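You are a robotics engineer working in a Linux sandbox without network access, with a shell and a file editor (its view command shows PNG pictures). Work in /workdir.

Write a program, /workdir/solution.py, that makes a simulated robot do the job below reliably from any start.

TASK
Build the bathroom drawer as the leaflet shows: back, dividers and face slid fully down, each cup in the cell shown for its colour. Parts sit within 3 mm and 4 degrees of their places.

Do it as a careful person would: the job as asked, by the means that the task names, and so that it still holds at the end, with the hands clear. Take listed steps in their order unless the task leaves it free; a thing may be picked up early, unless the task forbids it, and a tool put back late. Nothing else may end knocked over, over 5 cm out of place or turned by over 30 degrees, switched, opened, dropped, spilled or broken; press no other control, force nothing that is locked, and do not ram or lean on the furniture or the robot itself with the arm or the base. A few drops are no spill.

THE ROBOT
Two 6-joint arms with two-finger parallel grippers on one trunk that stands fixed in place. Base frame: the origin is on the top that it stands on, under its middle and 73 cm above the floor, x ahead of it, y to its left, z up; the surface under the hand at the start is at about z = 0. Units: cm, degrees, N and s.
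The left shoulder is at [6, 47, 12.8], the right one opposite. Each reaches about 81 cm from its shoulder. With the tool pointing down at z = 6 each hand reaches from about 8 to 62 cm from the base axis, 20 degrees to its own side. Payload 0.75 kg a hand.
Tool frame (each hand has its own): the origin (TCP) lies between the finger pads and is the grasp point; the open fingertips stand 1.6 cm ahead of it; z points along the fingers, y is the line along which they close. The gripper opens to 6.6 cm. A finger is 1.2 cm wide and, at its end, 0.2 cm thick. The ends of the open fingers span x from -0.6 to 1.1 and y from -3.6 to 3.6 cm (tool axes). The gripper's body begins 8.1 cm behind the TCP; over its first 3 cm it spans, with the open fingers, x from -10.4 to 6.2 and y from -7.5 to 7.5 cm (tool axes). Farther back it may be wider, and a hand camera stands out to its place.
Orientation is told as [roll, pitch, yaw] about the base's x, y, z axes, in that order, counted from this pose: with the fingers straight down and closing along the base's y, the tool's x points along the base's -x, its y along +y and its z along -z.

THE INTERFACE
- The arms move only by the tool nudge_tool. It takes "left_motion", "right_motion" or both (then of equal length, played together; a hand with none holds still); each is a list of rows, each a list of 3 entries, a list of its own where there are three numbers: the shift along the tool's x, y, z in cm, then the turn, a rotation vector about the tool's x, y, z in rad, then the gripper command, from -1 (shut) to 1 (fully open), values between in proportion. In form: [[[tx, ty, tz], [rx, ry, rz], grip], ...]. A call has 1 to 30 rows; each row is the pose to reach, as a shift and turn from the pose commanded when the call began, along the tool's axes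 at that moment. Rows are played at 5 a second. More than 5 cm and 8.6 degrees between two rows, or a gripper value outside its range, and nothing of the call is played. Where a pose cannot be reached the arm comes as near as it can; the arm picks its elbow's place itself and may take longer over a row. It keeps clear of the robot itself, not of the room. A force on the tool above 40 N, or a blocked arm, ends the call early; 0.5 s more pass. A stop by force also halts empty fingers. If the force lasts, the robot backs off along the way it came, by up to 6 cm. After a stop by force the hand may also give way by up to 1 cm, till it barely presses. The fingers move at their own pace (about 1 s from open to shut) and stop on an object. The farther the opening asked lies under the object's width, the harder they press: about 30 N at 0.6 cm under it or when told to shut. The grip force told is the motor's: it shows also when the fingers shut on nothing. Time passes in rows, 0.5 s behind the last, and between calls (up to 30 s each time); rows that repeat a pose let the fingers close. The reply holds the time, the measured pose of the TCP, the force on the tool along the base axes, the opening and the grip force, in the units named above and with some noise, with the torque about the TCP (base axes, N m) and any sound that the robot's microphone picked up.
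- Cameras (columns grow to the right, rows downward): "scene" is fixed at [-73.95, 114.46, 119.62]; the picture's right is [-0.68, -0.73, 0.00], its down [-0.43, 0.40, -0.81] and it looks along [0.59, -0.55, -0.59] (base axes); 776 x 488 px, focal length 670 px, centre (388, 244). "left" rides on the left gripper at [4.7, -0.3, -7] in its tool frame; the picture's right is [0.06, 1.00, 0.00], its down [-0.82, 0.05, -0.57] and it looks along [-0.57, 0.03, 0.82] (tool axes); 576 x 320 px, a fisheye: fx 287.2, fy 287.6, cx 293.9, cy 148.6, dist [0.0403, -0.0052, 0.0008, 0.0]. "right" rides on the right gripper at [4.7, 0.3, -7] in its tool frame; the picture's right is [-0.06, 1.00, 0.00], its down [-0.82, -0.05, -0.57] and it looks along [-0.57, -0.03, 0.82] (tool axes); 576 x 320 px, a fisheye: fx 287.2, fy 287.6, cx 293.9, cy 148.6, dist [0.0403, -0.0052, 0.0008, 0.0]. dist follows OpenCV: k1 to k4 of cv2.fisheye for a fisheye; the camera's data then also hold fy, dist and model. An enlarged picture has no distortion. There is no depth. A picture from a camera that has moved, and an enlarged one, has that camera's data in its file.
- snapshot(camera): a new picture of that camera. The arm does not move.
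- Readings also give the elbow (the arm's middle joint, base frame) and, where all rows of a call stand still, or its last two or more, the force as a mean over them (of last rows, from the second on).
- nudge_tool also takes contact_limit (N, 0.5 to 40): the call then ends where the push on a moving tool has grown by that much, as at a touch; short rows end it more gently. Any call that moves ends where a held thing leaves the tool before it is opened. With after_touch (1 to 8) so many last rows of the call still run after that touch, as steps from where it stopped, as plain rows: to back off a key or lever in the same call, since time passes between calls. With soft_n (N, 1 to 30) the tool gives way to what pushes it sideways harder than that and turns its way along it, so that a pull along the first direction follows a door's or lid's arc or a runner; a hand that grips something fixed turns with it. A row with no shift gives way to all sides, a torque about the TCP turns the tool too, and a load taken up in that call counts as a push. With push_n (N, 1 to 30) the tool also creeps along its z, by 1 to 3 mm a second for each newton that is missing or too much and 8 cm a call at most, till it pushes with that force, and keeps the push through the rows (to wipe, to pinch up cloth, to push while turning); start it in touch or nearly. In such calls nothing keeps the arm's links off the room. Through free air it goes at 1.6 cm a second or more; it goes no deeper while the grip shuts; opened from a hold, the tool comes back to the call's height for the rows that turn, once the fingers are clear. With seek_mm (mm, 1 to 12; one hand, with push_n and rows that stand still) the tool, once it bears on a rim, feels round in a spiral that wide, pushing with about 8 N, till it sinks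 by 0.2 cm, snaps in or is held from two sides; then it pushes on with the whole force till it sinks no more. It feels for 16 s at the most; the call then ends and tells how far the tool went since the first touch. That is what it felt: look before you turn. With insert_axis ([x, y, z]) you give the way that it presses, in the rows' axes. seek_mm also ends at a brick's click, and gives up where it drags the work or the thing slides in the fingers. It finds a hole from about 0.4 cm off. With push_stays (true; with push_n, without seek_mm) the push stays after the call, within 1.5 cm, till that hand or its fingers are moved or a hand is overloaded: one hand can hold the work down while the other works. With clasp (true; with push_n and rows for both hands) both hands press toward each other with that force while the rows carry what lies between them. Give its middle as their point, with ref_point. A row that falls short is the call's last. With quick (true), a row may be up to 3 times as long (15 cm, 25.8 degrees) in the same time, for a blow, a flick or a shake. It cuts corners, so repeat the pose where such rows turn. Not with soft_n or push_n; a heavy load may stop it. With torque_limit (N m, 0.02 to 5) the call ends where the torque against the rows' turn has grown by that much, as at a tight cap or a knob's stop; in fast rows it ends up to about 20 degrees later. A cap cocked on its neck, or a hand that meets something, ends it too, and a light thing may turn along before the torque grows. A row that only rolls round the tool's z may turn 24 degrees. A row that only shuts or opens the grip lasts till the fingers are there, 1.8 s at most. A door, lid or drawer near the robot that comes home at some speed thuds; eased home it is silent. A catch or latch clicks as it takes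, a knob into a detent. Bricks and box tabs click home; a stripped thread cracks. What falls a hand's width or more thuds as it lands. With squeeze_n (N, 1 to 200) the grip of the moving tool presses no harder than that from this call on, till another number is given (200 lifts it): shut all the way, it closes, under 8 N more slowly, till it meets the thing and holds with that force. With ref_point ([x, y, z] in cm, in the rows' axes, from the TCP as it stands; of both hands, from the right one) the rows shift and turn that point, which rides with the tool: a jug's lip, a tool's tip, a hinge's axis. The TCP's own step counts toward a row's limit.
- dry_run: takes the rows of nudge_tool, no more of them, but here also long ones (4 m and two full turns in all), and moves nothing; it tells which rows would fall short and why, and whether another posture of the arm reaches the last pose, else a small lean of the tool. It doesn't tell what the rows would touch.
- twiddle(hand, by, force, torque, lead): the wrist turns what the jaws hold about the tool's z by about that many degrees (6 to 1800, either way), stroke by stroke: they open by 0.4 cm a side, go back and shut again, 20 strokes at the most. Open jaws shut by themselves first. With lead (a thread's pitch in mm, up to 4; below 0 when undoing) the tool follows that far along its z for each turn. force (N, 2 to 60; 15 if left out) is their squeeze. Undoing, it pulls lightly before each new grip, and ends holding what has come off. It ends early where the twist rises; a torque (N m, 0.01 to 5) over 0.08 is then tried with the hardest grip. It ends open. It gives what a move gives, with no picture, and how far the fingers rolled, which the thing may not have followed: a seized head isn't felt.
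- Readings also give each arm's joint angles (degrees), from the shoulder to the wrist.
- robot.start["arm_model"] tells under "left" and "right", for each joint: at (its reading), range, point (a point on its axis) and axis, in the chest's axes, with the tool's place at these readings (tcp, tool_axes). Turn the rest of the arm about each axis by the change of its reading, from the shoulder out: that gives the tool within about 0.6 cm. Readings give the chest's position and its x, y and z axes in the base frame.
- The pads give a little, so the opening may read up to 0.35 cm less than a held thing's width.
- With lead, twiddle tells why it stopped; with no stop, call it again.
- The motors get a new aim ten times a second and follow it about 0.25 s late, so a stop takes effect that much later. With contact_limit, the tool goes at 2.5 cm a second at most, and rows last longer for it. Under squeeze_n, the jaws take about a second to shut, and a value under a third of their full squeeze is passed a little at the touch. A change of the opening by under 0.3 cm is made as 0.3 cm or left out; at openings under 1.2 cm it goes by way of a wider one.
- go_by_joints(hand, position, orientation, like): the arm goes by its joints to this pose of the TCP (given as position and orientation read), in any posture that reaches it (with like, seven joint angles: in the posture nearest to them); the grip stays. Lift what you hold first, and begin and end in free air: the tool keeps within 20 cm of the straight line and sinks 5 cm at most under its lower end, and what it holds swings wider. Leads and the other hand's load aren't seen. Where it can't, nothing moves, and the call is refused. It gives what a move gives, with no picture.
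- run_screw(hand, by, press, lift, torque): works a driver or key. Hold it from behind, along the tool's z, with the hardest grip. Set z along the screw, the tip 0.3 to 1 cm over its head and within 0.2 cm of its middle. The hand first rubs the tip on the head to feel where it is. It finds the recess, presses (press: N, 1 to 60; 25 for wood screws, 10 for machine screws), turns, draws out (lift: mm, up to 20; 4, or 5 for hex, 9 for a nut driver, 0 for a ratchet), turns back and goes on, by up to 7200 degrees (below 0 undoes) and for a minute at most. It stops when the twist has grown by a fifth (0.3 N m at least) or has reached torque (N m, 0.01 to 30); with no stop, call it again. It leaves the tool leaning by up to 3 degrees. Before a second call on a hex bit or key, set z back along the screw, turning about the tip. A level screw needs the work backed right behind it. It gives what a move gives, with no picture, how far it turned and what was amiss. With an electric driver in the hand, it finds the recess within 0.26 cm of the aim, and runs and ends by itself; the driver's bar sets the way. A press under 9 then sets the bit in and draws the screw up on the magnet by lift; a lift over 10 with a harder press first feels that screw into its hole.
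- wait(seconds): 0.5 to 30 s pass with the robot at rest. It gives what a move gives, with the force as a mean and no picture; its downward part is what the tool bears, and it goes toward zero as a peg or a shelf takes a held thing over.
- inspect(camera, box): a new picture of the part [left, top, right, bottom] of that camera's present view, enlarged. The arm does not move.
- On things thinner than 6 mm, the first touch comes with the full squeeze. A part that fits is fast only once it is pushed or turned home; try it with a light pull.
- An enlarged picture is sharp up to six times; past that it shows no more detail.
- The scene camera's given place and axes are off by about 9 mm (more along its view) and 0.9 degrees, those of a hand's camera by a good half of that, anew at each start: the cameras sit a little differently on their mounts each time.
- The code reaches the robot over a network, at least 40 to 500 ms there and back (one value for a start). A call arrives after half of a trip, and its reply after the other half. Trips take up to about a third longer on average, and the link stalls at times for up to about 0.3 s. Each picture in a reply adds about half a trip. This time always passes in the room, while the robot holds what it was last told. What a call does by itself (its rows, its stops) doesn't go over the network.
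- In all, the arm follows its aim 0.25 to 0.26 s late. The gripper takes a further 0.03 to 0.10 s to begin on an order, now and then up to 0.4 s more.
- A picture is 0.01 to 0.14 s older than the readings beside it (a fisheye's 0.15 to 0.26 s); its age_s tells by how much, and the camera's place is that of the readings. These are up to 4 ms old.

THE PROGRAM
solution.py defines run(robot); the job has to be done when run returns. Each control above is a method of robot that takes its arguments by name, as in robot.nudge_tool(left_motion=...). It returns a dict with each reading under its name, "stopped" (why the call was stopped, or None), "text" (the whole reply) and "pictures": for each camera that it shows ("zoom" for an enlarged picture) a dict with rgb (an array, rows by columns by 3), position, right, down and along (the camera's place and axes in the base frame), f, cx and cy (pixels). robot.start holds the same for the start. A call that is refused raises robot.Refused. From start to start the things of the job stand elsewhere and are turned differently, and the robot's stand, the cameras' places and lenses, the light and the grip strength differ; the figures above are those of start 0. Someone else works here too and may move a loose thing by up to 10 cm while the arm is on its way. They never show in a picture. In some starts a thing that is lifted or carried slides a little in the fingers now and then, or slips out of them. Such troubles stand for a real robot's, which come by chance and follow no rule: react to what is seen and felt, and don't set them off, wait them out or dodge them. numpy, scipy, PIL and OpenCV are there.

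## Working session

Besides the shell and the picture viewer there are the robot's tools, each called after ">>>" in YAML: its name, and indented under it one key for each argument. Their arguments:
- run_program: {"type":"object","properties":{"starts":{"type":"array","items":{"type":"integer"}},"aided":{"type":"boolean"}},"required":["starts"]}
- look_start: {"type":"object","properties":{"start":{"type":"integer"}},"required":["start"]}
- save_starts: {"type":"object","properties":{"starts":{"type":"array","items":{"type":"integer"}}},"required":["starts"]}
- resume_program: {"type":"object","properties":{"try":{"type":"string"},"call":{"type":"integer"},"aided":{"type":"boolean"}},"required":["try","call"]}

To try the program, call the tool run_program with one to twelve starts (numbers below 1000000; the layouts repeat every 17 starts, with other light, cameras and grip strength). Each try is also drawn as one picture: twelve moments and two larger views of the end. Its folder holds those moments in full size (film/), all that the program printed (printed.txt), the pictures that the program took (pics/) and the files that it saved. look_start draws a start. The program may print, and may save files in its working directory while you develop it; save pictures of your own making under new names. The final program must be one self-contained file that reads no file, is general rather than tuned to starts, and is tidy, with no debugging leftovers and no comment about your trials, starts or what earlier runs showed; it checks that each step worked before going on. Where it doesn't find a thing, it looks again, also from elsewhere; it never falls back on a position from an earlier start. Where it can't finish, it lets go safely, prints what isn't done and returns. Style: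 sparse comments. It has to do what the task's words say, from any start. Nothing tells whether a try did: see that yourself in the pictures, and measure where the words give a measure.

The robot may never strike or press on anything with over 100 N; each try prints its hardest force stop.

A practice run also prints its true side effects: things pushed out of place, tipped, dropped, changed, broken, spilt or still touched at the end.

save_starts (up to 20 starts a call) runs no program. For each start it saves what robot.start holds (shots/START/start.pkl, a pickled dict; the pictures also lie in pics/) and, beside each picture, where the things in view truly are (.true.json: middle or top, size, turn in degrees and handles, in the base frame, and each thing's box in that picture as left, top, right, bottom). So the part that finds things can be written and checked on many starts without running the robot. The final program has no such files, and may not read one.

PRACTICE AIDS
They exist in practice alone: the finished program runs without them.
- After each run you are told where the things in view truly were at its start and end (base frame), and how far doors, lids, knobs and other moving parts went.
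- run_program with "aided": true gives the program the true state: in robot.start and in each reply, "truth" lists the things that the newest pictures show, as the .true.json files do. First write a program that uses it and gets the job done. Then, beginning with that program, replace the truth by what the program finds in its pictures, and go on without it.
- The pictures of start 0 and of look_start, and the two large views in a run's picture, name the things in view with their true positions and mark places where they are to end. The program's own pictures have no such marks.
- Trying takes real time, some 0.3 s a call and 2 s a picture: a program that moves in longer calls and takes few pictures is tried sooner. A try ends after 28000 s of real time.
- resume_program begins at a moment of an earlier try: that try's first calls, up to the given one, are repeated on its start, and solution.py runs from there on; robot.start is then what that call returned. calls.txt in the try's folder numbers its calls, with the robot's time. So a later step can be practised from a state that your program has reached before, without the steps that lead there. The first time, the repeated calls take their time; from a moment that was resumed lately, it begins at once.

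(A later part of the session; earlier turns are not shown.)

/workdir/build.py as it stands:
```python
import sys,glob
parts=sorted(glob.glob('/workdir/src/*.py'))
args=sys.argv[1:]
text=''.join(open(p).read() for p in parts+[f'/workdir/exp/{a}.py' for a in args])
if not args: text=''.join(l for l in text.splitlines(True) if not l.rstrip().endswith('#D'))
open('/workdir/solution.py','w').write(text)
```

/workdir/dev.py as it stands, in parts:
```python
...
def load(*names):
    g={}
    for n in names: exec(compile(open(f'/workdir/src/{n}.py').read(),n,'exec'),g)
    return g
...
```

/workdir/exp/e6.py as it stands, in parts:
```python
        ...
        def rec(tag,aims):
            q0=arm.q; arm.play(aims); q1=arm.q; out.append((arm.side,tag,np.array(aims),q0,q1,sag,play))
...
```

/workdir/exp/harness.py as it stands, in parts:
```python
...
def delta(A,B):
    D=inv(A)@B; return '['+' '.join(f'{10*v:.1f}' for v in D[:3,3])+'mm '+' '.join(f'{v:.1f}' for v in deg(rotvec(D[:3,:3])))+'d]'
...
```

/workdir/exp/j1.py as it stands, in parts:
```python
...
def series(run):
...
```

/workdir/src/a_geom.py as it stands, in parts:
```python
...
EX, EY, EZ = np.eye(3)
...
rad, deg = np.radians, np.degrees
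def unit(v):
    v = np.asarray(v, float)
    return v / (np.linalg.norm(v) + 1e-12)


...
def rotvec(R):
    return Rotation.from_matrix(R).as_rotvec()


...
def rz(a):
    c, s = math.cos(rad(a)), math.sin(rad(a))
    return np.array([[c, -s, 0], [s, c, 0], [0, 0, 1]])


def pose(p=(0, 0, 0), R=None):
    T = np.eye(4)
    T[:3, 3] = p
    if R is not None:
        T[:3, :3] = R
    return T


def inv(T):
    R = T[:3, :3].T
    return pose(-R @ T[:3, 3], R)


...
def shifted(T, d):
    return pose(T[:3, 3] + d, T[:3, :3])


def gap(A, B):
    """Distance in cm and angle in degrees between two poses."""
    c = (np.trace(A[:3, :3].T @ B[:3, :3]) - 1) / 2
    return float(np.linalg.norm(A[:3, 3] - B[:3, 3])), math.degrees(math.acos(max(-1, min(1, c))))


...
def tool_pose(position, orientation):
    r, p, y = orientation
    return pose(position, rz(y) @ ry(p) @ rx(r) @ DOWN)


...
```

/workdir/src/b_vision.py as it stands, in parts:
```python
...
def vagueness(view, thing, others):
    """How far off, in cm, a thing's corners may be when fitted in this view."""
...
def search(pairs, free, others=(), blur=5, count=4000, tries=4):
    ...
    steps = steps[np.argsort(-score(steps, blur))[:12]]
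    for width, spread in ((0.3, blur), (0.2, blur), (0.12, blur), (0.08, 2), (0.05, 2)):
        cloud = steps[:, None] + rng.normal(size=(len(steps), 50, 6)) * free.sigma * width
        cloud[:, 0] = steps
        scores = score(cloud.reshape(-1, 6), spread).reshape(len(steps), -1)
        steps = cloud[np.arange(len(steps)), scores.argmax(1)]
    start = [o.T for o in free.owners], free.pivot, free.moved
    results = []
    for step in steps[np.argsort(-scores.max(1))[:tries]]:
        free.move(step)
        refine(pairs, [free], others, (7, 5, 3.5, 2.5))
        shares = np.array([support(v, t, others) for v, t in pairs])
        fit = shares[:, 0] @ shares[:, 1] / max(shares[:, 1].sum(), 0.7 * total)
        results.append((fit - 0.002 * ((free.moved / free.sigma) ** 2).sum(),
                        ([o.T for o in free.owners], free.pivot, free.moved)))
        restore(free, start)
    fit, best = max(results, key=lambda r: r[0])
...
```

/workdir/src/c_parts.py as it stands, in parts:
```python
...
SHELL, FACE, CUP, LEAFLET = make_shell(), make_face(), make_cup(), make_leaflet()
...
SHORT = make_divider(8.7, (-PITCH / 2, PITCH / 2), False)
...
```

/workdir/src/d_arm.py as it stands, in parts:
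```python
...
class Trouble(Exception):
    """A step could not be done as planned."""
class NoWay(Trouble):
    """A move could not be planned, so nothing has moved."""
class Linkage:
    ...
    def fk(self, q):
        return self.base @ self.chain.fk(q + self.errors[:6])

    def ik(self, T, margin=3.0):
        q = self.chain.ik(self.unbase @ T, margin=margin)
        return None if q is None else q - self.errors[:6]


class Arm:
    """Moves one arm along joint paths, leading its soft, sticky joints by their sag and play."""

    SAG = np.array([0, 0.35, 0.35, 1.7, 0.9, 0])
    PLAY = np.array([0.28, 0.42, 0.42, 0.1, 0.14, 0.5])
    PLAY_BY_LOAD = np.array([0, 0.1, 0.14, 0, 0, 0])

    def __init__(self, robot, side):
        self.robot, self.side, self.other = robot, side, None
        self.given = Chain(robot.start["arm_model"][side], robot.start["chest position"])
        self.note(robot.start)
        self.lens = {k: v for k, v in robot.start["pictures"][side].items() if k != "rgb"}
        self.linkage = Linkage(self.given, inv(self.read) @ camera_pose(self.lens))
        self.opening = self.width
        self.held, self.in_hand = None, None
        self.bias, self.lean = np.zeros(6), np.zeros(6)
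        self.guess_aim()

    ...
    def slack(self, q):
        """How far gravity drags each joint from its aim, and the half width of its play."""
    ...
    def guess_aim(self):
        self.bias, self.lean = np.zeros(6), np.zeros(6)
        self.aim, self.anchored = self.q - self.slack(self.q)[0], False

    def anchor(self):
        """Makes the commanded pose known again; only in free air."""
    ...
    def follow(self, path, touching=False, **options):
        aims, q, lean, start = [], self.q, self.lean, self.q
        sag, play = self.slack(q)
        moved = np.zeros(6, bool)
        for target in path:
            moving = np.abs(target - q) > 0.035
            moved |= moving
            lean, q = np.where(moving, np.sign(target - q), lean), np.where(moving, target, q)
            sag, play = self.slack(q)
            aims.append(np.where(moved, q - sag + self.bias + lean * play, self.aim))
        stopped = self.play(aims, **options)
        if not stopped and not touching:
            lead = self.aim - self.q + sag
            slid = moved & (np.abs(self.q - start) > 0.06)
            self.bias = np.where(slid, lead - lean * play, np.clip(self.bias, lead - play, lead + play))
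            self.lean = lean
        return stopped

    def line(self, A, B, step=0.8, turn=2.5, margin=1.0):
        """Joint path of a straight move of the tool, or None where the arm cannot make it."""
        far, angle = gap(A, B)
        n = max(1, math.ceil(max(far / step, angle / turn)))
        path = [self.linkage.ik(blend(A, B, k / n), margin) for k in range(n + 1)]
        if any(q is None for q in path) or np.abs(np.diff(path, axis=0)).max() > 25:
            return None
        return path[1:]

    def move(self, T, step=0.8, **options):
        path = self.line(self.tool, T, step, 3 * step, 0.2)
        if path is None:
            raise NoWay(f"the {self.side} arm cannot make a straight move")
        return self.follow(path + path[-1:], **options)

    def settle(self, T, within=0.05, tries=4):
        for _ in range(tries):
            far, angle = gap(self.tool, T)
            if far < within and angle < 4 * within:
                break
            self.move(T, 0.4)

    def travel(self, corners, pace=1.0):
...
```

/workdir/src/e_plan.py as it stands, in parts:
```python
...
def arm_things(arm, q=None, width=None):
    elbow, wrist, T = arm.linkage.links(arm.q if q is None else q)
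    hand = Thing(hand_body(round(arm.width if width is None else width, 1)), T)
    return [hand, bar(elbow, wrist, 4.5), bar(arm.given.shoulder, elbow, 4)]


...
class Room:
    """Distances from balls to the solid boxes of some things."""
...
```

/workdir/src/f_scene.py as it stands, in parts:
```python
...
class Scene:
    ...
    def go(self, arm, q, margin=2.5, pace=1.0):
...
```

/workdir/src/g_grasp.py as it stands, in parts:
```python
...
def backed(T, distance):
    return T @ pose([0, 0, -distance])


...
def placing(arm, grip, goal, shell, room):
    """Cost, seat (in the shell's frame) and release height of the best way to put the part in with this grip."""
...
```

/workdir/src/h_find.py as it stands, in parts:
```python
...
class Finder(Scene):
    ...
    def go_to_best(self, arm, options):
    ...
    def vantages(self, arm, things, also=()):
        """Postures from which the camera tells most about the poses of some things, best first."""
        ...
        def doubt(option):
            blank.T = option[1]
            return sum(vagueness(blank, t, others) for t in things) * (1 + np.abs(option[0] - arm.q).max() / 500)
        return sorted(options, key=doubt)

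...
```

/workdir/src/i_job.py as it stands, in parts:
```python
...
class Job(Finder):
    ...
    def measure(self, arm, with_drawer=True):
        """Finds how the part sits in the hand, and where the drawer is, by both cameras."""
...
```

```bash
cd /workdir && cat > exp/j2.py <<'E'
import pickle,numpy as np,glob,sys
np.set_printoptions(precision=2,suppress=True,linewidth=190,floatmode='fixed',sign=' ')
for r in sorted(glob.glob(f'runs/{sys.argv[1]}_*')):
    out=pickle.load(open(r+'/out.pkl','rb'))
    for side in('right','left'):
        o=[x for x in out if x[0]==side]; print(r,side,'sag',o[0][5],'play',o[0][6])
        for tag in('dither2,24','dither1,16','dither2,12'):
            L=np.array([x[2][-1]-x[4] for x in o if x[1]==tag]); print(' ',tag,'lead',L.mean(0),'sd',L.std(0))
        if r.endswith('9') and side=='right':
            for x in o:
                if not x[1].startswith('dither'): print('   ',x[1],'dq',x[4]-x[3],'lead',x[2][-1]-x[4])
        else:
            for x in o:
                if x[1].startswith(('long','wait')): print('   ',x[1],'dq',x[4]-x[3],'lead',x[2][-1]-x[4])
E
python exp/j2.py 011
```

```text
runs/011_start11 right sag [ 0.00  1.15  0.56 -0.00  0.00  0.00] play [ 0.28  0.75  0.64  0.10  0.14  0.50]
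  dither2,24 lead [-0.02 -1.18 -0.58  0.08 -0.02 -0.03] sd [ 0.04  0.09  0.15  0.06  0.10  0.05]
  dither1,16 lead [ 0.03 -1.23 -0.58  0.16  0.07  0.05] sd [ 0.04  0.16  0.17  0.03  0.17  0.08]
  dither2,12 lead [ 0.00 -1.23 -0.57  0.07  0.06  0.05] sd [ 0.08  0.11  0.15  0.06  0.23  0.04]
    wait dq [ 0.00  0.00  0.00  0.00  0.00  0.00] lead [-0.08 -1.26 -0.53  0.10 -0.31 -0.04]
    long-1 dq [-1.32 -0.44 -1.14 -1.98 -1.75 -1.47] lead [-0.37 -2.02 -0.98  0.11 -0.14 -0.34]
    long1 dq [ 1.51  0.32  1.55  1.82  1.60  1.67] lead [ 0.12 -0.34 -0.53  0.29  0.26 -0.01]
    long-1 dq [-1.67 -0.49 -1.22 -1.56 -1.85 -1.95] lead [-0.20 -1.85 -1.31 -0.15  0.11 -0.05]
    long1 dq [ 1.54  0.39  1.16  1.45  1.75  1.84] lead [ 0.26 -0.24 -0.47  0.40  0.36  0.11]
    wait dq [ 0.00  0.00  0.00  0.00  0.00  0.00] lead [ 0.23 -0.34 -0.54  0.39  0.31  0.09]
runs/011_start11 left sag [ 0.00  0.88  0.54 -0.00  0.00  0.00] play [ 0.28  0.67  0.64  0.10  0.14  0.50]
  dither2,24 lead [-0.05 -0.89 -0.55 -0.07  0.14 -0.09] sd [ 0.03  0.07  0.12  0.06  0.12  0.09]
  dither1,16 lead [ 0.02 -0.91 -0.63 -0.06  0.22 -0.00] sd [ 0.10  0.11  0.10  0.04  0.09  0.07]
  dither2,12 lead [-0.01 -0.86 -0.66 -0.09  0.20  0.06] sd [ 0.10  0.15  0.10  0.06  0.10  0.17]
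    wait dq [ 0.00  0.00  0.00  0.00  0.00  0.00] lead [-0.07 -0.83 -0.61 -0.16 -0.01 -0.06]
    long-1 dq [-1.21 -0.39 -1.46 -2.10 -1.58 -1.23] lead [-0.47 -1.74 -0.87  0.04 -0.14 -0.55]
    long1 dq [ 1.15  0.67  1.33  2.01  1.61  1.19] lead [ 0.39 -0.41 -0.20  0.04  0.25  0.26]
    long-1 dq [-1.44 -0.86 -1.06 -1.68 -1.63 -1.56] lead [-0.17 -1.55 -1.14 -0.28 -0.12 -0.18]
    long1 dq [ 1.49  0.62  1.22  1.74  1.62  1.70] lead [ 0.34 -0.17 -0.36 -0.02  0.26  0.12]
    wait dq [ 0.00  0.00  0.00  0.00  0.00  0.00] lead [ 0.31 -0.20 -0.54 -0.07  0.34  0.12]
runs/011_start9 right sag [ 0.00  1.14  0.56  0.00  0.00  0.00] play [ 0.28  0.75  0.64  0.10  0.14  0.50]
  dither2,24 lead [-0.02 -1.23 -0.57  0.05  0.15  0.03] sd [ 0.08  0.15  0.31  0.02  0.24  0.11]
  dither1,16 lead [-0.03 -1.28 -0.40  0.11  0.02 -0.03] sd [ 0.12  0.12  0.37  0.08  0.23  0.11]
  dither2,12 lead [ 0.01 -1.27 -0.53  0.04  0.15  0.01] sd [ 0.11  0.20  0.35  0.05  0.22  0.10]
    wait dq [ 0.00  0.00  0.00  0.00  0.00  0.00] lead [-0.03 -1.13 -0.79  0.01  0.28 -0.03]
    ramp1 dq [-0.00  0.02  0.01  0.05  0.11 -0.01] lead [ 0.17 -0.95 -0.60  0.16  0.38  0.18]
    ramp1 dq [ 0.04 -0.10  0.40  0.16  0.32  0.03] lead [ 0.33 -0.65 -0.80  0.20  0.26  0.35]
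    ramp1 dq [ 0.26  0.13 -0.10  0.16  0.36  0.24] lead [ 0.27 -0.58 -0.50  0.25  0.10  0.30]
    ramp1 dq [ 0.29 -0.03  0.53  0.20 -0.20  0.17] lead [ 0.19 -0.35 -0.83  0.25  0.50  0.34]
    ramp1 dq [-0.01  0.16  0.06  0.48  0.43 -0.05] lead [ 0.39 -0.31 -0.69 -0.03  0.27  0.59]
    ramp1 dq [ 0.33  0.56 -0.11  0.02  0.53  0.31] lead [ 0.26 -0.67 -0.38  0.15 -0.06  0.48]
    ramp1 dq [ 0.11 -0.05  0.42  0.09 -0.25  0.59] lead [ 0.35 -0.42 -0.60  0.26  0.39  0.09]
    ramp1 dq [ 0.08  0.15 -0.00  0.39  0.23  0.04] lead [ 0.47 -0.37 -0.40  0.08  0.36  0.25]
    ramp1 dq [ 0.41  0.11  0.32 -0.02  0.19  0.39] lead [ 0.25 -0.28 -0.52  0.30  0.37  0.06]
    ramp-1 dq [ 0.00  0.19 -0.17  0.02  0.19 -0.00] lead [ 0.05 -0.67 -0.55  0.08 -0.02 -0.13]
    ramp-1 dq [ 0.00 -0.01 -0.15 -0.15 -0.01  0.03] lead [-0.15 -0.87 -0.60  0.03 -0.21 -0.36]
    ramp-1 dq [ 0.00 -0.00 -0.27 -0.21 -0.03 -0.06] lead [-0.36 -1.06 -0.53  0.03 -0.38 -0.50]
    ramp-1 dq [-0.29  0.00 -0.01 -0.10 -0.56 -0.17] lead [-0.27 -1.27 -0.72 -0.07 -0.02 -0.53]
    ramp-1 dq [-0.11 -0.10  0.14 -0.43 -0.32 -0.07] lead [-0.36 -1.36 -1.06  0.16  0.10 -0.66]
    ramp-1 dq [-0.32  0.06 -0.47 -0.02  0.11 -0.81] lead [-0.24 -1.62 -0.79 -0.02 -0.21 -0.05]
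    ramp-1 dq [-0.29 -0.06 -0.18 -0.04 -0.44 -0.18] lead [-0.15 -1.76 -0.81 -0.18  0.03 -0.08]
    ramp-1 dq [-0.09 -0.04 -0.05 -0.37 -0.07 -0.06] lead [-0.25 -1.92 -0.97 -0.01 -0.10 -0.22]
    ramp-1 dq [-0.12 -0.14 -0.18 -0.08 -0.26 -0.11] lead [-0.33 -1.98 -0.99 -0.14 -0.04 -0.31]
    ramp1 dq [-0.02 -0.07 -0.07 -0.02 -0.30 -0.02] lead [-0.11 -1.70 -0.72  0.08  0.46 -0.09]
    ramp1 dq [ 0.01 -0.06  0.01  0.28  0.39 -0.01] lead [ 0.08 -1.45 -0.53 -0.00  0.26  0.12]
    ramp1 dq [ 0.01 -0.01  0.11  0.06  0.26 -0.00] lead [ 0.27 -1.23 -0.44  0.14  0.20  0.32]
    ramp1 dq [ 0.19 -0.00 -0.01 -0.08  0.20  0.19] lead [ 0.29 -1.03 -0.22  0.41  0.21  0.33]
    ramp1 dq [ 0.26 -0.01  0.55  0.21 -0.02  0.13] lead [ 0.23 -0.82 -0.58  0.40  0.42  0.41]
    ramp1 dq [ 0.24 -0.01  0.19  0.13  0.30  0.22] lead [ 0.19 -0.60 -0.57  0.48  0.32  0.38]
    ramp1 dq [ 0.03  0.11 -0.06  0.76  0.26  0.46] lead [ 0.36 -0.51 -0.31 -0.09  0.26  0.13]
    ramp1 dq [ 0.30  0.07  0.53 -0.02  0.24  0.27] lead [ 0.26 -0.38 -0.64  0.13  0.22  0.05]
    ramp1 dq [ 0.10  0.23  0.05  0.32  0.28  0.15] lead [ 0.36 -0.41 -0.49  0.00  0.14  0.11]
    long-1 dq [-1.28 -0.54 -1.34 -2.05 -1.87 -1.61] lead [-0.37 -1.87 -1.15  0.05  0.02 -0.28]
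    long1 dq [ 1.18  0.34  1.37  2.06  1.66  1.03] lead [ 0.46 -0.21 -0.52 -0.01  0.36  0.69]
    long-1 dq [-1.22 -0.06 -1.85 -2.05 -1.24 -0.98] lead [-0.32 -2.15 -0.67  0.04 -0.40 -0.33]
    long1 dq [ 1.50  0.41  1.43  1.68  1.23  1.39] lead [ 0.18 -0.56 -0.11  0.37  0.37  0.28]
    wait dq [ 0.00  0.00  0.00  0.00  0.00  0.00] lead [ 0.15 -0.75 -0.15  0.15  0.09  0.29]
runs/011_start9 left sag [ 0.00  0.88  0.54  0.00 -0.00  0.00] play [ 0.28  0.67  0.64  0.10  0.14  0.50]
  dither2,24 lead [ 0.01 -0.85 -0.54 -0.05  0.09  0.01] sd [ 0.05  0.12  0.11  0.04  0.11  0.10]
  dither1,16 lead [-0.01 -0.82 -0.52  0.01  0.08  0.01] sd [ 0.07  0.16  0.10  0.06  0.05  0.05]
  dither2,12 lead [ 0.03 -0.89 -0.57 -0.08  0.10  0.03] sd [ 0.04  0.06  0.17  0.06  0.17  0.20]
    wait dq [ 0.00  0.00  0.00  0.00  0.00  0.00] lead [ 0.05 -0.91 -0.68  0.05 -0.01  0.09]
    long-1 dq [-1.17 -0.87 -1.13 -1.98 -1.69 -1.10] lead [-0.60 -1.42 -1.18  0.02 -0.08 -0.70]
    long1 dq [ 1.09  0.66  1.20  1.88  1.79  0.95] lead [ 0.31 -0.09 -0.38  0.13  0.13  0.34]
    long-1 dq [-1.21 -0.65 -1.18 -1.87 -2.05 -1.38] lead [-0.48 -1.44 -1.20  0.00  0.18 -0.28]
    long1 dq [ 1.22  1.24  0.33  2.01  2.48  1.46] lead [ 0.29 -0.67  0.46 -0.00 -0.31  0.26]
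    wait dq [ 0.00  0.00  0.00  0.00  0.00  0.00] lead [ 0.18 -0.61  0.09  0.08 -0.17  0.13]
```

```bash
cd /workdir && python - <<'E'
import sys; sys.path[:0]=['exp']
from j1 import *
np.set_printoptions(precision=2,suppress=True,linewidth=190,floatmode='fixed',sign=' ')
start,log,X=pickle.load(open('runs/011_start9/rec.pkl','rb'))
out,ch=series('011_start9'); c=ch['right']
for o in out:
    if o['side']=='right' and 20<=o['n']<=42:
        r=log[o['n']-1][2]; T=tool_pose(r['right_position'],r['right_orientation']); A=c.fk(o['aims'][-1]+[0,1.14,.56,0,0,0])
        print(o['n'],'q-read',o['q1']-np.delete(r['right_joint angles'],2),'lead(read)',o['aims'][-1]-np.delete(r['right_joint angles'],2),'err mm',10*(T[:3,3]-A[:3,3]),deg(rotvec(T[:3,:3]@A[:3,:3].T)),np.array(r['right_contact_force']))
E
```

```text
20 q-read [ 0.03  0.08 -0.15 -0.03  0.09  0.11] lead(read) [-0.01 -1.09 -0.87 -0.01  0.35  0.07] err mm [-0.13  0.39 -1.11] [ 0.05 -0.04 -0.00] [ 1.10  1.50 -0.30]
22 q-read [ 0.02  0.06 -0.17  0.02  0.07  0.10] lead(read) [ 0.19 -0.89 -0.77  0.19  0.45  0.27] err mm [ 2.41  0.16  1.48] [ 0.41 -0.38  0.01] [ 1.70  1.40  0.80]
23 q-read [-0.04 -0.04  0.03 -0.02 -0.01  0.03] lead(read) [ 0.29 -0.69 -0.77  0.19  0.25  0.37] err mm [ 3.26 -1.55  3.05] [ 0.38 -0.40  0.03] [-0.90 -1.70 -0.40]
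24 q-read [ 0.02  0.09 -0.07 -0.06  0.05  0.07] lead(read) [ 0.29 -0.49 -0.57  0.19  0.15  0.37] err mm [ 3.21 -0.83  5.19] [ 0.56 -0.52  0.05] [-0.20 -1.30  0.60]
25 q-read [ 0.01 -0.04  0.06 -0.06  0.05  0.04] lead(read) [ 0.19 -0.39 -0.77  0.19  0.55  0.37] err mm [ 2.56 -0.38  5.41] [ 0.83 -0.65  0.17] [ 1.20  1.00  0.60]
26 q-read [ 0.00  0.02 -0.08  0.02 -0.02 -0.02] lead(read) [ 0.39 -0.29 -0.77 -0.01  0.25  0.57] err mm [ 3.22 -0.91  6.51] [ 0.92 -0.36  0.19] [-0.50 -1.70  0.00]
27 q-read [-0.06  0.08 -0.18 -0.06  0.11 -0.01] lead(read) [ 0.19 -0.59 -0.57  0.09  0.05  0.47] err mm [ 2.77 -0.60  4.98] [ 0.50 -0.36  0.24] [-0.50 -2.20  1.10]
28 q-read [-0.05  0.03 -0.07 -0.08  0.06  0.09] lead(read) [ 0.29 -0.39 -0.67  0.19  0.45  0.17] err mm [ 4.13 -0.37  5.94] [ 0.88 -0.68 -0.24] [ 0.60  1.30  1.60]
29 q-read [ 0.03  0.07 -0.07  0.01  0.09  0.02] lead(read) [ 0.49 -0.29 -0.47  0.09  0.45  0.27] err mm [ 4.78  0.20  7.36] [ 1.17 -0.59 -0.22] [-0.50 -0.30  2.00]
30 q-read [ 0.04 -0.01  0.05 -0.01 -0.03  0.01] lead(read) [ 0.29 -0.29 -0.47  0.29  0.35  0.07] err mm [ 3.64  0.29  7.47] [ 1.06 -0.78 -0.17] [ 0.50  0.30  2.00]
31 q-read [-0.05  0.08 -0.12  0.01  0.07  0.01] lead(read) [-0.01 -0.59 -0.67  0.09  0.05 -0.13] err mm [ 0.68 -0.20  4.06] [ 0.38 -0.27 -0.17] [-2.20 -3.80 -0.80]
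32 q-read [ 0.05 -0.03  0.03 -0.04 -0.04  0.03] lead(read) [-0.11 -0.89 -0.57 -0.01 -0.25 -0.33] err mm [-1.47 -0.27  2.24] [-0.01 -0.06 -0.19] [-2.10 -5.40 -0.80]
33 q-read [ 0.05 -0.03 -0.03 -0.05  0.03 -0.03] lead(read) [-0.31 -1.09 -0.57 -0.01 -0.35 -0.53] err mm [-3.23  0.10  0.88] [-0.29  0.06 -0.12] [-2.00 -4.60 -1.10]
34 q-read [-0.03  0.07 -0.05 -0.04  0.07  0.10] lead(read) [-0.31 -1.19 -0.77 -0.11  0.05 -0.43] err mm [-2.68  0.39 -1.89] [-0.27  0.17 -0.26] [ 0.00  1.40  0.60]
35 q-read [-0.05 -0.03  0.09 -0.07 -0.15  0.03] lead(read) [-0.41 -1.39 -0.97  0.09 -0.05 -0.63] err mm [-3.04 -0.48 -4.49] [-0.65  0.09 -0.29] [ 0.50 -0.40 -1.00]
36 q-read [ 0.03  0.03 -0.08 -0.09  0.06  0.13] lead(read) [-0.21 -1.59 -0.87 -0.11 -0.15  0.07] err mm [-2.69 -0.63 -5.31] [-0.82  0.41  0.19] [-1.70 -2.70 -2.10]
37 q-read [ 0.04 -0.03 -0.05 -0.03  0.02  0.05] lead(read) [-0.11 -1.79 -0.87 -0.21  0.05 -0.03] err mm [-2.14 -0.05 -6.75] [-0.70  0.52  0.05] [ 1.90  3.20  0.00]
38 q-read [ 0.05  0.03 -0.10 -0.10  0.05  0.09] lead(read) [-0.21 -1.89 -1.07 -0.11 -0.05 -0.13] err mm [-2.89 -0.84 -8.92] [-1.17  0.56  0.03] [-0.80 -0.70 -3.00]
39 q-read [ 0.02 -0.01  0.03 -0.07 -0.11  0.08] lead(read) [-0.31 -1.99 -0.97 -0.21 -0.15 -0.23] err mm [-3.83 -0.21 -9.61] [-1.13  0.68  0.01] [-1.80 -0.40 -1.10]
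40 q-read [ 0.00  0.01 -0.05 -0.09 -0.01  0.07] lead(read) [-0.11 -1.69 -0.77 -0.01  0.45 -0.03] err mm [-0.19  1.16 -5.82] [-0.28  0.04  0.02] [ 3.10  6.30 -0.60]
41 q-read [ 0.02  0.05 -0.04 -0.01 -0.02  0.05] lead(read) [ 0.09 -1.39 -0.57 -0.01  0.25  0.17] err mm [ 1.06  0.65 -2.55] [-0.01  0.01  0.04] [ 1.60  3.60  0.40]
42 q-read [ 0.02  0.04 -0.03 -0.05 -0.05  0.05] lead(read) [ 0.29 -1.19 -0.47  0.09  0.15  0.37] err mm [ 3.11 -0.13 -0.21] [ 0.16 -0.22  0.06] [ 1.20  2.50  1.10]
```

```bash
cd /workdir && python - <<'E'
p='src/d_arm.py'; s=open(p).read()
s=s.replace('''    def line(self, A, B''','''    def shiver(self, path, amounts, **options):
        """Follows a path with every joint's aim swinging across its play, which frees the joints to yield."""
        aims = []
        for k, (q, amount) in enumerate(zip(path, amounts)):
            sag, play = self.slack(q)
            swing = 1 - 2 * ((k + np.array([0, 1, 3, 2, 1, 2])) // 2 % 2)
            aims.append(q - sag + self.bias + amount * play * swing)
        self.lean = np.zeros(6)
        return self.play(aims, **options)

    def line(self, A, B''')
s=s.replace('''    def settle(self, T, within=0.05, tries=4):
        for _ in range(tries):
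            far, angle = gap(self.tool, T)
            if far < within and angle < 4 * within:
                break
            self.move(T, 0.4)
''','''    def settle(self, T, within=0.1, tries=3):
        """Comes to rest at a pose in free air, in the middle of each joint's play."""
        q = self.linkage.ik(T, 0.2)
        if q is None:
            raise NoWay(f"the {self.side} arm cannot reach a pose")
        for k in range(tries):
            stopped = self.shiver([q] * 15, [*np.linspace(1.45, 0.45, 14), 0])
            if stopped:
                return stopped
            self.bias = self.bias + (q - self.q) * (0.7, 0.4, 0.3)[min(k, 2)]
            print("    settle", delta(T, self.tool), self.bias)  #D
            far, angle = gap(self.tool, T)
            if far < within and angle < 3 * within:
                break
        return None
''')
s=s.replace("PLAY = np.array([0.28, 0.42, 0.42, 0.1, 0.14, 0.5])","PLAY = np.array([0.3, 0.42, 0.28, 0.15, 0.2, 0.36])").replace("[0, 0.1, 0.14, 0, 0, 0]","[0, 0.1, 0.1, 0, 0, 0]")
s=s.replace('''            self.bias = np.where(slid, lead - lean * play, np.clip(self.bias, lead - play, lead + play))
''','''            self.bias += 0.3 * (np.where(slid, lead - lean * play, np.clip(self.bias, lead - play, lead + play)) - self.bias)
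''')
s=s.replace('''        self.bias, self.lean = np.zeros(6), np.zeros(6)
        self.guess_aim()''','''        self.bias = np.zeros(6)
        self.guess_aim()''')
s=s.replace('''        self.bias, self.lean = np.zeros(6), np.zeros(6)
        self.aim, self.anchored''','''        self.lean = np.zeros(6)
        self.aim, self.anchored''')
open(p,'w').write(s)
p='src/b_vision.py'; s=open(p).read()
s=s.replace("for step in steps[np.argsort(-scores.max(1))[:tries]]:","for step in [np.zeros(6), *steps[np.argsort(-scores.max(1))[:tries]]]:")
open(p,'w').write(s)
p='src/h_find.py'; s=open(p).read()
s=s.replace('''            return sum(vagueness(blank, t, others) for t in things) * (1 + np.abs(option[0] - arm.q).max() / 500)
''','''            grazing = 1 - abs(unit(blank.T[:3, 3] - things[0].middle) @ things[0].T[:3, 1])
            return (sum(vagueness(blank, t, others) for t in things) * (1 + np.abs(option[0] - arm.q).max() / 500)
                    * (1 + 2 * grazing ** 2 * (things[0].body is not CUP)))
''')
open(p,'w').write(s)
E
cat > exp/e7.py <<'E'

def put_in(self, arm, goal):
    part, grip = arm.held, arm.grip
    room = Room([self.stands] + [t for t in self.things if t is not part])
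    _, seat, release = placing(arm, grip, goal, self.shell, room); arm.seat = seat
    def tool_at(up, dx=0, dy=0, yaw=0): return self.shell.T @ seat @ pose((dx,dy,up),rz(yaw)) @ inv(arm.in_hand)
    self.go(arm, arm.linkage.ik(tool_at(goal.lift + 2.5)), 1.2)
    swept = [t for T in (tool_at(release), backed(tool_at(release), 4)) for t in arm_things(arm, arm.linkage.ik(T, 0))]
    self.go_to_best(arm.other, self.vantages(arm.other, [part, self.shell], swept))
    self.measure(arm)
    short=part.body is SHORT
    top,low=(2.9,1.2) if short else (6.9,5.4)
    if short:
        arm.move(tool_at(6.9)); arm.settle(tool_at(6.9),.06,4); self.measure(arm)
        P=arm.line(arm.tool,tool_at(3.2),.2); arm.shiver(P,[1.1]*len(P)); self.measure(arm)
    offs=[(0,0,0),(0,.15,0),(0,-.15,0),(0,0,1.5 if short else .7)]+([] if short else [(.15,0,0),(-.12,.1,0)])
    for variant in ('plain','shiver1.1','shiver1.5','soft'):
        for off in offs:
            if not arm.anchored: arm.anchor()
            arm.move(tool_at(top,*off),.3); arm.settle(tool_at(top,*off),.08,1)
            before=delta(self.shell.T@seat,part.T); h0=arm.in_hand
            P=arm.line(tool_at(top,*off),tool_at(low,*off),.07)
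            if variant=='plain': st=arm.follow(P,True)
            elif variant=='soft': st=arm.follow(P,True,soft_n=1); arm.guess_aim()
            else: st=arm.shiver(P+P[-1:]*4,[float(variant[6:])]*len(P)+[.9,.7,.5,0])
            F=arm.force; self.measure(arm)
            print('TRIAL',variant,off,'before',before,'after',delta(self.shell.T@seat,part.T),'turned %.1f'%gap(h0,arm.in_hand)[1],F,st)
            P=arm.line(arm.tool,shifted(arm.tool,(top-low+.3)*EZ),.25); arm.shiver(P,[1.1]*len(P))
            if gap(h0,arm.in_hand)[1]>1: self.measure(arm)
    raise Trouble('done')
Job.put_in=put_in
E
python build.py e7 harness; echo "009_start9 172" > resume.txt; sed -n '170,174p' runs/009_start9/calls.txt | cut -c1-150
```

```text
170 405.8 s wait
171 405.9 s inspect
172 410.4 s nudge_tool
173 415.7 s nudge_tool
174 416.8 s wait
```

>>> resume_program:
  try: "009_start9"
  call: 172

```text
start 9: the program ran to its end; ended at 943 s after 267 calls; force stops 0; side effects: dr long1 is still touched; picture: runs/012_start9/film.png
truly, at the start (base frame, cm): drawer shell middle [22.6, 3.4, 4.7], turned 118.0 degrees; drawer back middle [31.5, -24.8, 4.4], turned 0.0 degrees; long divider middle [31.5, -16.0, 3.5], turned 0.0 degrees; long divider middle [31.5, -20.3, 3.5], turned 0.0 degrees; short divider middle [33.5, 23.0, 3.5], turned 0.0 degrees; short divider middle [33.5, 27.0, 3.5], turned 0.0 degrees; short divider middle [33.5, 31.0, 3.5], turned 0.0 degrees; square cup middle [18.2, 38.5, 4.3], turned -138.0 degrees; square cup middle [17.4, 27.7, 4.3], turned -129.0 degrees; square cup middle [35.4, 40.9, 4.3], turned -64.0 degrees; square cup middle [27.7, 38.5, 4.3], turned -90.0 degrees; bathroom drawer face middle [27.1, -34.5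, 6.0], turned 2.0 degrees; leaflet middle [56.8, 42.0, 13.3], turned -90.0 degrees
truly, at the end (base frame, cm): drawer shell middle [22.5, 3.0, 4.7], turned 118.0 degrees; drawer back middle [14.3, -1.3, 5.0], turned 118.0 degrees; long divider middle [19.8, 1.6, 4.1], turned 118.0 degrees; long divider middle [25.2, 4.3, 9.9], turned 118.0 degrees; short divider middle [33.5, 23.0, 3.5], turned 0.0 degrees; short divider middle [33.5, 27.0, 3.5], turned 0.0 degrees; short divider middle [33.5, 31.0, 3.5], turned 0.0 degrees; square cup middle [18.2, 38.5, 4.3], turned -138.0 degrees; square cup middle [17.4, 27.7, 4.3], turned -129.0 degrees; square cup middle [35.4, 40.9, 4.3], turned -64.0 degrees; square cup middle [27.7, 38.5, 4.3], turned -90.0 degrees; bathroom drawer face middle [27.1, -34.4, 6.0], turned 2.0 degrees; drawer kit board middle [31.5, 4.0, 1.4], turned -90.0 degrees; leaflet middle [56.8, 42.0, 13.3], turned -90.0 degrees
0.0d] in shell [-0.2 -2.3 63.8mm -0.5 0.0 -0.3d]
TRIAL soft (0, 0.15, 0) before [0.4 3.4 67.1mm 0.2 0.2 0.2d] after [-0.2 -2.3 63.8mm -0.5 0.0 -0.3d] turned 0.4 [-0.9 -1.7  3.4] None
    settle [-1.2 0.8 -0.3mm -0.3 0.0 -0.1d] [ 0.03 -0.13 -0.12  0.1   0.1   0.17]
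  #32 measure 0.87 0.67 shell moved [-0.4 0.1 0.0mm 0.0 0.0 0.1d] slid [-1.1 0.1 0.0mm 0.3 3.2 0.2d] in shell [2.9 0.2 55.6mm 0.4 -3.9 -0.2d]
TRIAL soft (0, -0.15, 0) before [-1.2 -2.5 69.0mm -0.3 -0.0 0.0d] after [2.9 0.2 55.6mm 0.4 -3.9 -0.2d] turned 3.3 [1.  1.7 2.7] None
  #33 measure 0.85 0.67 shell moved [-0.1 0.2 0.0mm 0.0 0.0 -0.1d] slid [-0.1 -0.4 0.8mm -0.4 0.3 -1.0d] in shell [0.1 2.7 59.9mm 1.0 -3.7 1.0d]
    settle [-0.2 -0.7 -0.5mm 0.0 0.2 0.0d] [ 0.08  0.09 -0.45 -0.02  0.25  0.17]
  #34 measure 0.88 0.69 shell moved [0.3 -0.0 0.0mm 0.0 0.0 0.1d] slid [0.0 0.3 -0.7mm 0.3 1.2 1.2d] in shell [2.6 -0.5 60.7mm 0.4 -1.6 -0.6d]
TRIAL soft (0, 0, 0.7) before [-0.1 0.7 69.5mm 0.0 -0.2 0.7d] after [2.6 -0.5 60.7mm 0.4 -1.6 -0.6d] turned 1.7 [1.1 0.7 2.6] None
  #35 measure 0.87 0.71 shell moved [0.2 -0.2 0.0mm 0.0 0.0 -0.1d] slid [-0.1 -0.3 0.6mm -0.3 0.7 -0.6d] in shell [1.7 2.0 69.0mm 1.3 -1.6 0.2d]
    settle [0.5 0.4 -2.1mm -0.3 -0.0 0.1d] [ 0.02  0.09 -0.19  0.14  0.14 -0.08]
  #36 measure 0.86 0.67 shell moved [-0.4 0.1 0.0mm 0.0 0.0 0.1d] slid [-1.0 0.7 -0.3mm 0.7 2.5 0.2d] in shell [2.3 0.2 55.0mm 1.4 -3.1 -0.1d]
TRIAL soft (0.15, 0, 0) before [1.7 -0.6 71.1mm -0.3 0.0 -0.1d] after [2.3 0.2 55.0mm 1.4 -3.1 -0.1d] turned 2.6 [ 0.5 -1.3  2.4] None
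  #37 measure 0.81 0.68 shell moved [0.1 0.2 0.0mm 0.0 0.0 -0.1d] slid [0.5 -0.8 0.4mm -0.6 0.1 -0.1d] in shell [0.2 -0.3 62.7mm 1.6 -2.8 -0.2d]
    settle [1.1 0.3 -0.5mm 0.1 0.0 -0.2d] [-0.   -0.12  0.27  0.02 -0.14  0.1 ]
  #38 measure 0.87 0.69 shell moved [-0.2 0.1 0.0mm 0.0 0.0 0.0d] slid [-0.1 0.3 -0.9mm 0.1 -0.3 -0.0d] in shell [-0.7 0.6 54.4mm 0.0 0.3 -0.1d]
TRIAL soft (-0.12, 0.1, 0) before [-0.1 0.8 69.6mm 0.1 -0.0 0.2d] after [-0.7 0.6 54.4mm 0.0 0.3 -0.1d] turned 0.3 [0.6 1.6 1.7] None
Traceback (most recent call last):
  File "solution.py", line 2000, in run
    job.build()
    ~~~~~~~~~^^
  File "solution.py", line 1898, in build
    self.fit_part(goal)
    ~~~~~~~~~~~~~^^^^^^
  File "solution.py", line 1891, in fit_part
    self.put_in(steps[-1][0], goal)
    ~~~~~~~~~~~^^^^^^^^^^^^^^^^^^^^
  File "solution.py", line 1936, in put_in
    raise Trouble('done')
<run_path>.Trouble: done

calls 267 pics 74 t 943.0 real 857 cpu 64
```

```bash
cd /workdir && grep TRIAL runs/012_start9/printed.txt | cut -c7-170; grep settle runs/012_start9/printed.txt | cut -c12-45 | paste - - - -; echo "009_start9 224" > resume.txt
```

```text
plain (0, 0, 0) before [-0.6 0.9 68.7mm 0.1 0.2 0.0d] after [2.2 0.1 57.2mm 0.0 -2.0 -0.0d] turned 1.6 [-1.1 -2.4  3.9] None
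plain (0, 0.15, 0) before [0.4 2.7 67.3mm 0.3 0.2 0.0d] after [2.0 -1.9 59.2mm -0.0 -2.3 -0.9d] turned 2.0 [-0.5  0.1  3.1] None
plain (0, -0.15, 0) before [1.2 -2.6 69.0mm -0.4 -0.3 0.1d] after [-0.3 -1.7 56.9mm -0.4 3.4 0.8d] turned 3.7 [-1.2  0.3  3.7] None
plain (0, 0, 0.7) before [-0.6 -1.7 70.0mm -0.1 -0.1 0.5d] after [0.6 0.3 53.1mm 0.0 -0.2 0.1d] turned 0.9 [-1.1 -1.9  1.8] None
plain (0.15, 0, 0) before [1.3 2.0 70.4mm 0.1 0.1 0.3d] after [0.7 0.0 56.0mm 1.0 -0.9 -0.1d] turned 1.0 [-2.5 -4.1  4.5] None
plain (-0.12, 0.1, 0) before [-1.5 0.3 69.4mm -0.2 -0.0 -0.1d] after [1.6 1.4 53.6mm -0.0 -5.0 0.4d] turned 4.6 [0.8 0.4 2.8] None
shiver1.1 (0, 0, 0) before [0.6 1.8 67.9mm 0.3 0.0 0.2d] after [1.3 -1.6 58.9mm -0.0 -2.4 -0.8d] turned 2.4 [0.3 1.  1.1] None
shiver1.1 (0, 0.15, 0) before [1.0 0.4 69.8mm -0.3 -0.3 0.0d] after [-0.2 0.1 53.0mm -0.2 0.2 0.0d] turned 0.3 [ 0.5  3.6 -0.3] None
shiver1.1 (0, -0.15, 0) before [0.9 -1.6 68.2mm -0.1 -0.2 0.1d] after [-0.6 0.5 56.9mm 0.6 -0.1 0.1d] turned 0.6 [-1.5 -2.9 -1.2] None
shiver1.1 (0, 0, 0.7) before [0.3 0.0 68.7mm -0.0 -0.1 0.7d] after [-0.3 -1.0 57.7mm -0.8 3.0 0.6d] turned 3.1 [0.8 4.  3. ] None
shiver1.1 (0.15, 0, 0) before [0.4 0.8 71.4mm -0.0 0.2 0.1d] after [2.5 0.0 58.9mm 0.1 -1.4 -0.0d] turned 1.1 [-2.9 -6.8  0. ] None
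shiver1.1 (-0.12, 0.1, 0) before [0.7 1.2 69.3mm -0.1 -0.1 0.2d] after [-0.7 0.7 55.0mm -0.3 0.1 0.0d] turned 0.4 [-0.8 -1.5 -1.5] None
shiver1.5 (0, 0, 0) before [0.6 -2.3 68.7mm -0.4 -0.1 -0.2d] after [-0.5 0.7 54.5mm 0.1 0.2 0.0d] turned 0.3 [-0.7 -0.3 -1.4] None
shiver1.5 (0, 0.15, 0) before [1.1 2.9 68.7mm 0.0 -0.0 0.2d] after [0.5 0.7 56.3mm 0.2 -0.2 0.0d] turned 0.3 [0.8 3.2 0.8] None
shiver1.5 (0, -0.15, 0) before [-0.6 -0.0 68.0mm 0.5 0.5 0.2d] after [0.1 -3.7 63.9mm -0.8 -0.0 -0.4d] turned 0.9 [-1.3 -3.1  1.6] None
shiver1.5 (0, 0, 0.7) before [-1.2 0.7 70.0mm -0.1 -0.0 0.7d] after [-0.8 -1.7 53.4mm -0.5 5.2 1.0d] turned 5.3 [-0.7 -1.5 -1.3] None
shiver1.5 (0.15, 0, 0) before [1.2 -1.8 68.8mm -0.2 -0.1 -0.2d] after [0.4 0.1 51.6mm 0.3 0.5 -0.0d] turned 0.1 [ 0.9 -0.3 -1. ] None
shiver1.5 (-0.12, 0.1, 0) before [-1.4 0.8 68.4mm -0.3 0.0 0.1d] after [-0.2 0.6 55.2mm -0.1 0.5 -0.0d] turned 0.6 [1.4 3.4 0.3] None
soft (0, 0, 0) before [0.1 1.1 69.2mm 0.3 0.1 0.1d] after [-0.0 -2.0 63.9mm -0.4 -0.0 -0.2d] turned 0.2 [-0.7 -0.2  5.4] None
soft (0, 0.15, 0) before [0.4 3.4 67.1mm 0.2 0.2 0.2d] after [-0.2 -2.3 63.8mm -0.5 0.0 -0.3d] turned 0.4 [-0.9 -1.7  3.4] None
soft (0, -0.15, 0) before [-1.2 -2.5 69.0mm -0.3 -0.0 0.0d] after [2.9 0.2 55.6mm 0.4 -3.9 -0.2d] turned 3.3 [1.  1.7 2.7] None
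soft (0, 0, 0.7) before [-0.1 0.7 69.5mm 0.0 -0.2 0.7d] after [2.6 -0.5 60.7mm 0.4 -1.6 -0.6d] turned 1.7 [1.1 0.7 2.6] None
soft (0.15, 0, 0) before [1.7 -0.6 71.1mm -0.3 0.0 -0.1d] after [2.3 0.2 55.0mm 1.4 -3.1 -0.1d] turned 2.6 [ 0.5 -1.3  2.4] None
soft (-0.12, 0.1, 0) before [-0.1 0.8 69.6mm 0.1 -0.0 0.2d] after [-0.7 0.6 54.4mm 0.0 0.3 -0.1d] turned 0.3 [0.6 1.6 1.7] None
[-1.1 0.1 0.7mm -0.1 -0.3 -0.1d] [	[-0.1 1.0 -0.7mm -0.1 0.0 0.2d] [-	[-0.3 -0.0 0.4mm 0.0 0.1 0.1d] [-0	[-0.6 -0.0 0.6mm 0.1 -0.1 -0.1d] [
[1.0 0.9 -1.8mm 0.1 0.2 -0.2d] [-0	[0.3 0.3 0.9mm -0.1 -0.0 -0.1d] [-	[-0.6 -0.8 0.2mm 0.1 -0.2 -0.0d] [	[0.1 -1.0 1.8mm 0.3 -0.2 0.0d] [-0
[1.0 0.9 0.3mm -0.3 0.3 -0.1d] [-0	[-0.5 1.6 -1.1mm -0.2 0.1 0.2d] [ 	[0.2 -1.9 -1.4mm 0.1 -0.1 -0.3d] [	[-0.2 0.5 -0.4mm -0.3 0.0 0.1d] [ 
[0.5 -1.6 1.2mm 0.3 -0.0 -0.1d] [-	[0.9 0.9 -0.7mm -0.3 0.3 -0.0d] [-	[0.7 0.1 0.9mm -0.0 0.2 -0.1d] [-0	[0.3 -0.0 0.4mm -0.0 0.1 0.0d] [ 0
[-0.7 -0.8 -2.6mm -0.0 -0.2 -0.1d]	[1.9 -0.2 -0.1mm -0.1 0.1 -0.2d] [	[0.5 2.0 0.4mm -0.4 0.1 0.1d] [-0.	[1.0 -1.3 0.4mm 0.0 0.0 -0.2d] [-0
[-0.4 -1.1 0.9mm 0.5 -0.5 -0.2d] [	[-1.1 -0.8 -1.1mm -0.1 0.0 0.0d] [	[-0.4 1.7 0.1mm -0.2 0.1 0.2d] [ 0	[-0.3 0.1 0.5mm -0.2 -0.0 -0.1d] [
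[0.2 -0.9 -0.2mm 0.4 -0.1 -0.1d] [	[0.1 -1.7 2.0mm 0.3 -0.2 -0.1d] [-	[-1.2 0.8 -0.3mm -0.3 0.0 -0.1d] [	[-0.2 -0.7 -0.5mm 0.0 0.2 0.0d] [ 
[0.5 0.4 -2.1mm -0.3 -0.0 0.1d] [ 	[1.1 0.3 -0.5mm 0.1 0.0 -0.2d] [-0		
```

>>> resume_program:
  try: "009_start9"
  call: 224

```text
start 9: the program ran to its end; ended at 905 s after 194 calls; force stops 0; side effects: dr short0 is still touched; picture: runs/013_start9/film.png
truly, at the start (base frame, cm): drawer shell middle [22.6, 3.4, 4.7], turned 118.0 degrees; drawer back middle [31.5, -24.8, 4.4], turned 0.0 degrees; long divider middle [31.5, -16.0, 3.5], turned 0.0 degrees; long divider middle [31.5, -20.3, 3.5], turned 0.0 degrees; short divider middle [33.5, 23.0, 3.5], turned 0.0 degrees; short divider middle [33.5, 27.0, 3.5], turned 0.0 degrees; short divider middle [33.5, 31.0, 3.5], turned 0.0 degrees; square cup middle [18.2, 38.5, 4.3], turned -138.0 degrees; square cup middle [17.4, 27.7, 4.3], turned -129.0 degrees; square cup middle [35.4, 40.9, 4.3], turned -64.0 degrees; square cup middle [27.7, 38.5, 4.3], turned -90.0 degrees; bathroom drawer face middle [27.1, -34.5, 6.0], turned 2.0 degrees; leaflet middle [56.8, 42.0, 13.3], turned -90.0 degrees
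truly, at the end (base frame, cm): drawer shell middle [22.8, 4.4, 4.7], turned 117.0 degrees; drawer back middle [14.7, 0.2, 5.0], turned 117.0 degrees; long divider middle [20.2, 3.1, 4.1], turned 117.0 degrees; long divider middle [25.6, 5.9, 4.1], turned 117.0 degrees; short divider middle [22.7, 4.9, 7.1], turned -151.0 degrees; short divider middle [33.5, 27.0, 3.5], turned 0.0 degrees; short divider middle [33.5, 31.0, 3.5], turned 0.0 degrees; square cup middle [18.2, 38.5, 4.3], turned -138.0 degrees; square cup middle [17.4, 27.7, 4.3], turned -129.0 degrees; square cup middle [35.4, 40.9, 4.3], turned -64.0 degrees; square cup middle [27.7, 38.5, 4.3], turned -90.0 degrees; bathroom drawer face middle [27.2, -34.4, 6.0], turned 2.0 degrees; drawer kit board middle [31.5, 4.0, 1.4], turned -90.0 degrees
0.6 0.0mm -0.0 0.0 -0.3d] slid [0.2 1.6 2.0mm 0.4 0.9 -0.7d] in shell [0.7 0.8 29.1mm -0.3 -0.1 0.9d]
    settle [0.4 1.8 1.8mm -0.4 -0.1 0.0d] [-0.25 -0.1   0.06 -0.11  0.12 -0.07]
  #22 measure 0.89 0.65 shell moved [0.5 -0.1 0.0mm -0.0 0.0 0.0d] slid [-0.6 -0.9 -1.6mm -0.2 2.9 0.4d] in shell [1.1 2.6 13.0mm -0.0 -2.9 1.0d]
TRIAL shiver1.5 (0, 0, 1.5) before [0.3 -2.0 27.1mm -0.4 0.1 1.5d] after [1.1 2.6 13.0mm -0.0 -2.9 1.0d] turned 2.9 [ 1.1 -4.2 -1.6] None
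  #23 measure 0.80 0.65 shell moved [-0.0 -0.0 0.0mm -0.0 0.0 -0.0d] slid [1.1 -1.5 -1.0mm -0.3 -0.2 0.0d] in shell [2.1 3.2 32.9mm -0.7 -2.7 1.2d]
    settle [1.7 1.2 0.1mm -0.2 -0.0 0.4d] [-0.43 -0.02 -0.04 -0.2   0.06  0.07]
  #24 measure 0.79 0.65 shell moved [-0.1 0.0 0.0mm -0.0 0.0 0.0d] slid [0.0 0.3 0.5mm 0.2 0.1 0.6d] in shell [1.3 -0.2 26.3mm -0.1 -1.2 -0.5d]
TRIAL soft (0, 0, 0) before [1.7 -1.4 28.7mm -0.2 0.0 -0.4d] after [1.3 -0.2 26.3mm -0.1 -1.2 -0.5d] turned 0.7 [-2.3  0.6  8. ] None
    settle [0.6 -0.2 0.0mm 0.0 0.1 0.2d] [-0.49 -0.04  0.08 -0.24  0.    0.11]
  #25 measure 0.82 0.64 shell moved [-0.0 -0.7 0.0mm -0.0 0.0 -0.1d] slid [0.4 0.5 0.5mm 0.2 0.2 0.2d] in shell [2.0 1.9 25.5mm -0.2 -1.8 0.2d]
TRIAL soft (0, 0.15, 0) before [0.7 1.7 28.9mm 0.0 -0.1 -0.2d] after [2.0 1.9 25.5mm -0.2 -1.8 0.2d] turned 0.3 [-1.8  0.6  7.6] None
    settle [0.4 0.6 -0.4mm 0.0 -0.1 -0.1d] [-0.51  0.02  0.07 -0.31 -0.01 -0.01]
  #26 measure 0.80 0.66 shell moved [0.5 -1.0 0.0mm -0.0 0.0 0.1d] slid [-0.3 0.3 0.3mm 0.0 -0.1 0.3d] in shell [1.1 -1.3 25.7mm 0.2 -0.7 -0.3d]
TRIAL soft (0, -0.15, 0) before [0.4 -2.1 29.4mm 0.0 0.0 0.1d] after [1.1 -1.3 25.7mm 0.2 -0.7 -0.3d] turned 0.3 [-2.9  1.6  7.6] None
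    settle [-0.4 0.4 0.8mm -0.1 -0.1 0.1d] [-0.49 -0.08  0.02 -0.21  0.01  0.02]
  #27 measure 0.76 0.65 shell moved [-0.1 -1.6 0.0mm -0.0 0.0 -0.2d] slid [0.3 0.2 -0.2mm 0.1 0.2 -0.1d] in shell [1.2 1.1 25.2mm 0.1 -0.4 2.3d]
TRIAL soft (0, 0, 1.5) before [-0.6 -0.4 28.2mm -0.1 0.1 1.4d] after [1.2 1.1 25.2mm 0.1 -0.4 2.3d] turned 0.3 [-3.3  1.7  5.7] None
Traceback (most recent call last):
  File "solution.py", line 2000, in run
    job.build()
    ~~~~~~~~~^^
  File "solution.py", line 1898, in build
    self.fit_part(goal)
    ~~~~~~~~~~~~~^^^^^^
  File "solution.py", line 1891, in fit_part
    self.put_in(steps[-1][0], goal)
    ~~~~~~~~~~~^^^^^^^^^^^^^^^^^^^^
  File "solution.py", line 1936, in put_in
    raise Trouble('done')
<run_path>.Trouble: done

calls 194 pics 52 t 904.7 real 736 cpu 42
```

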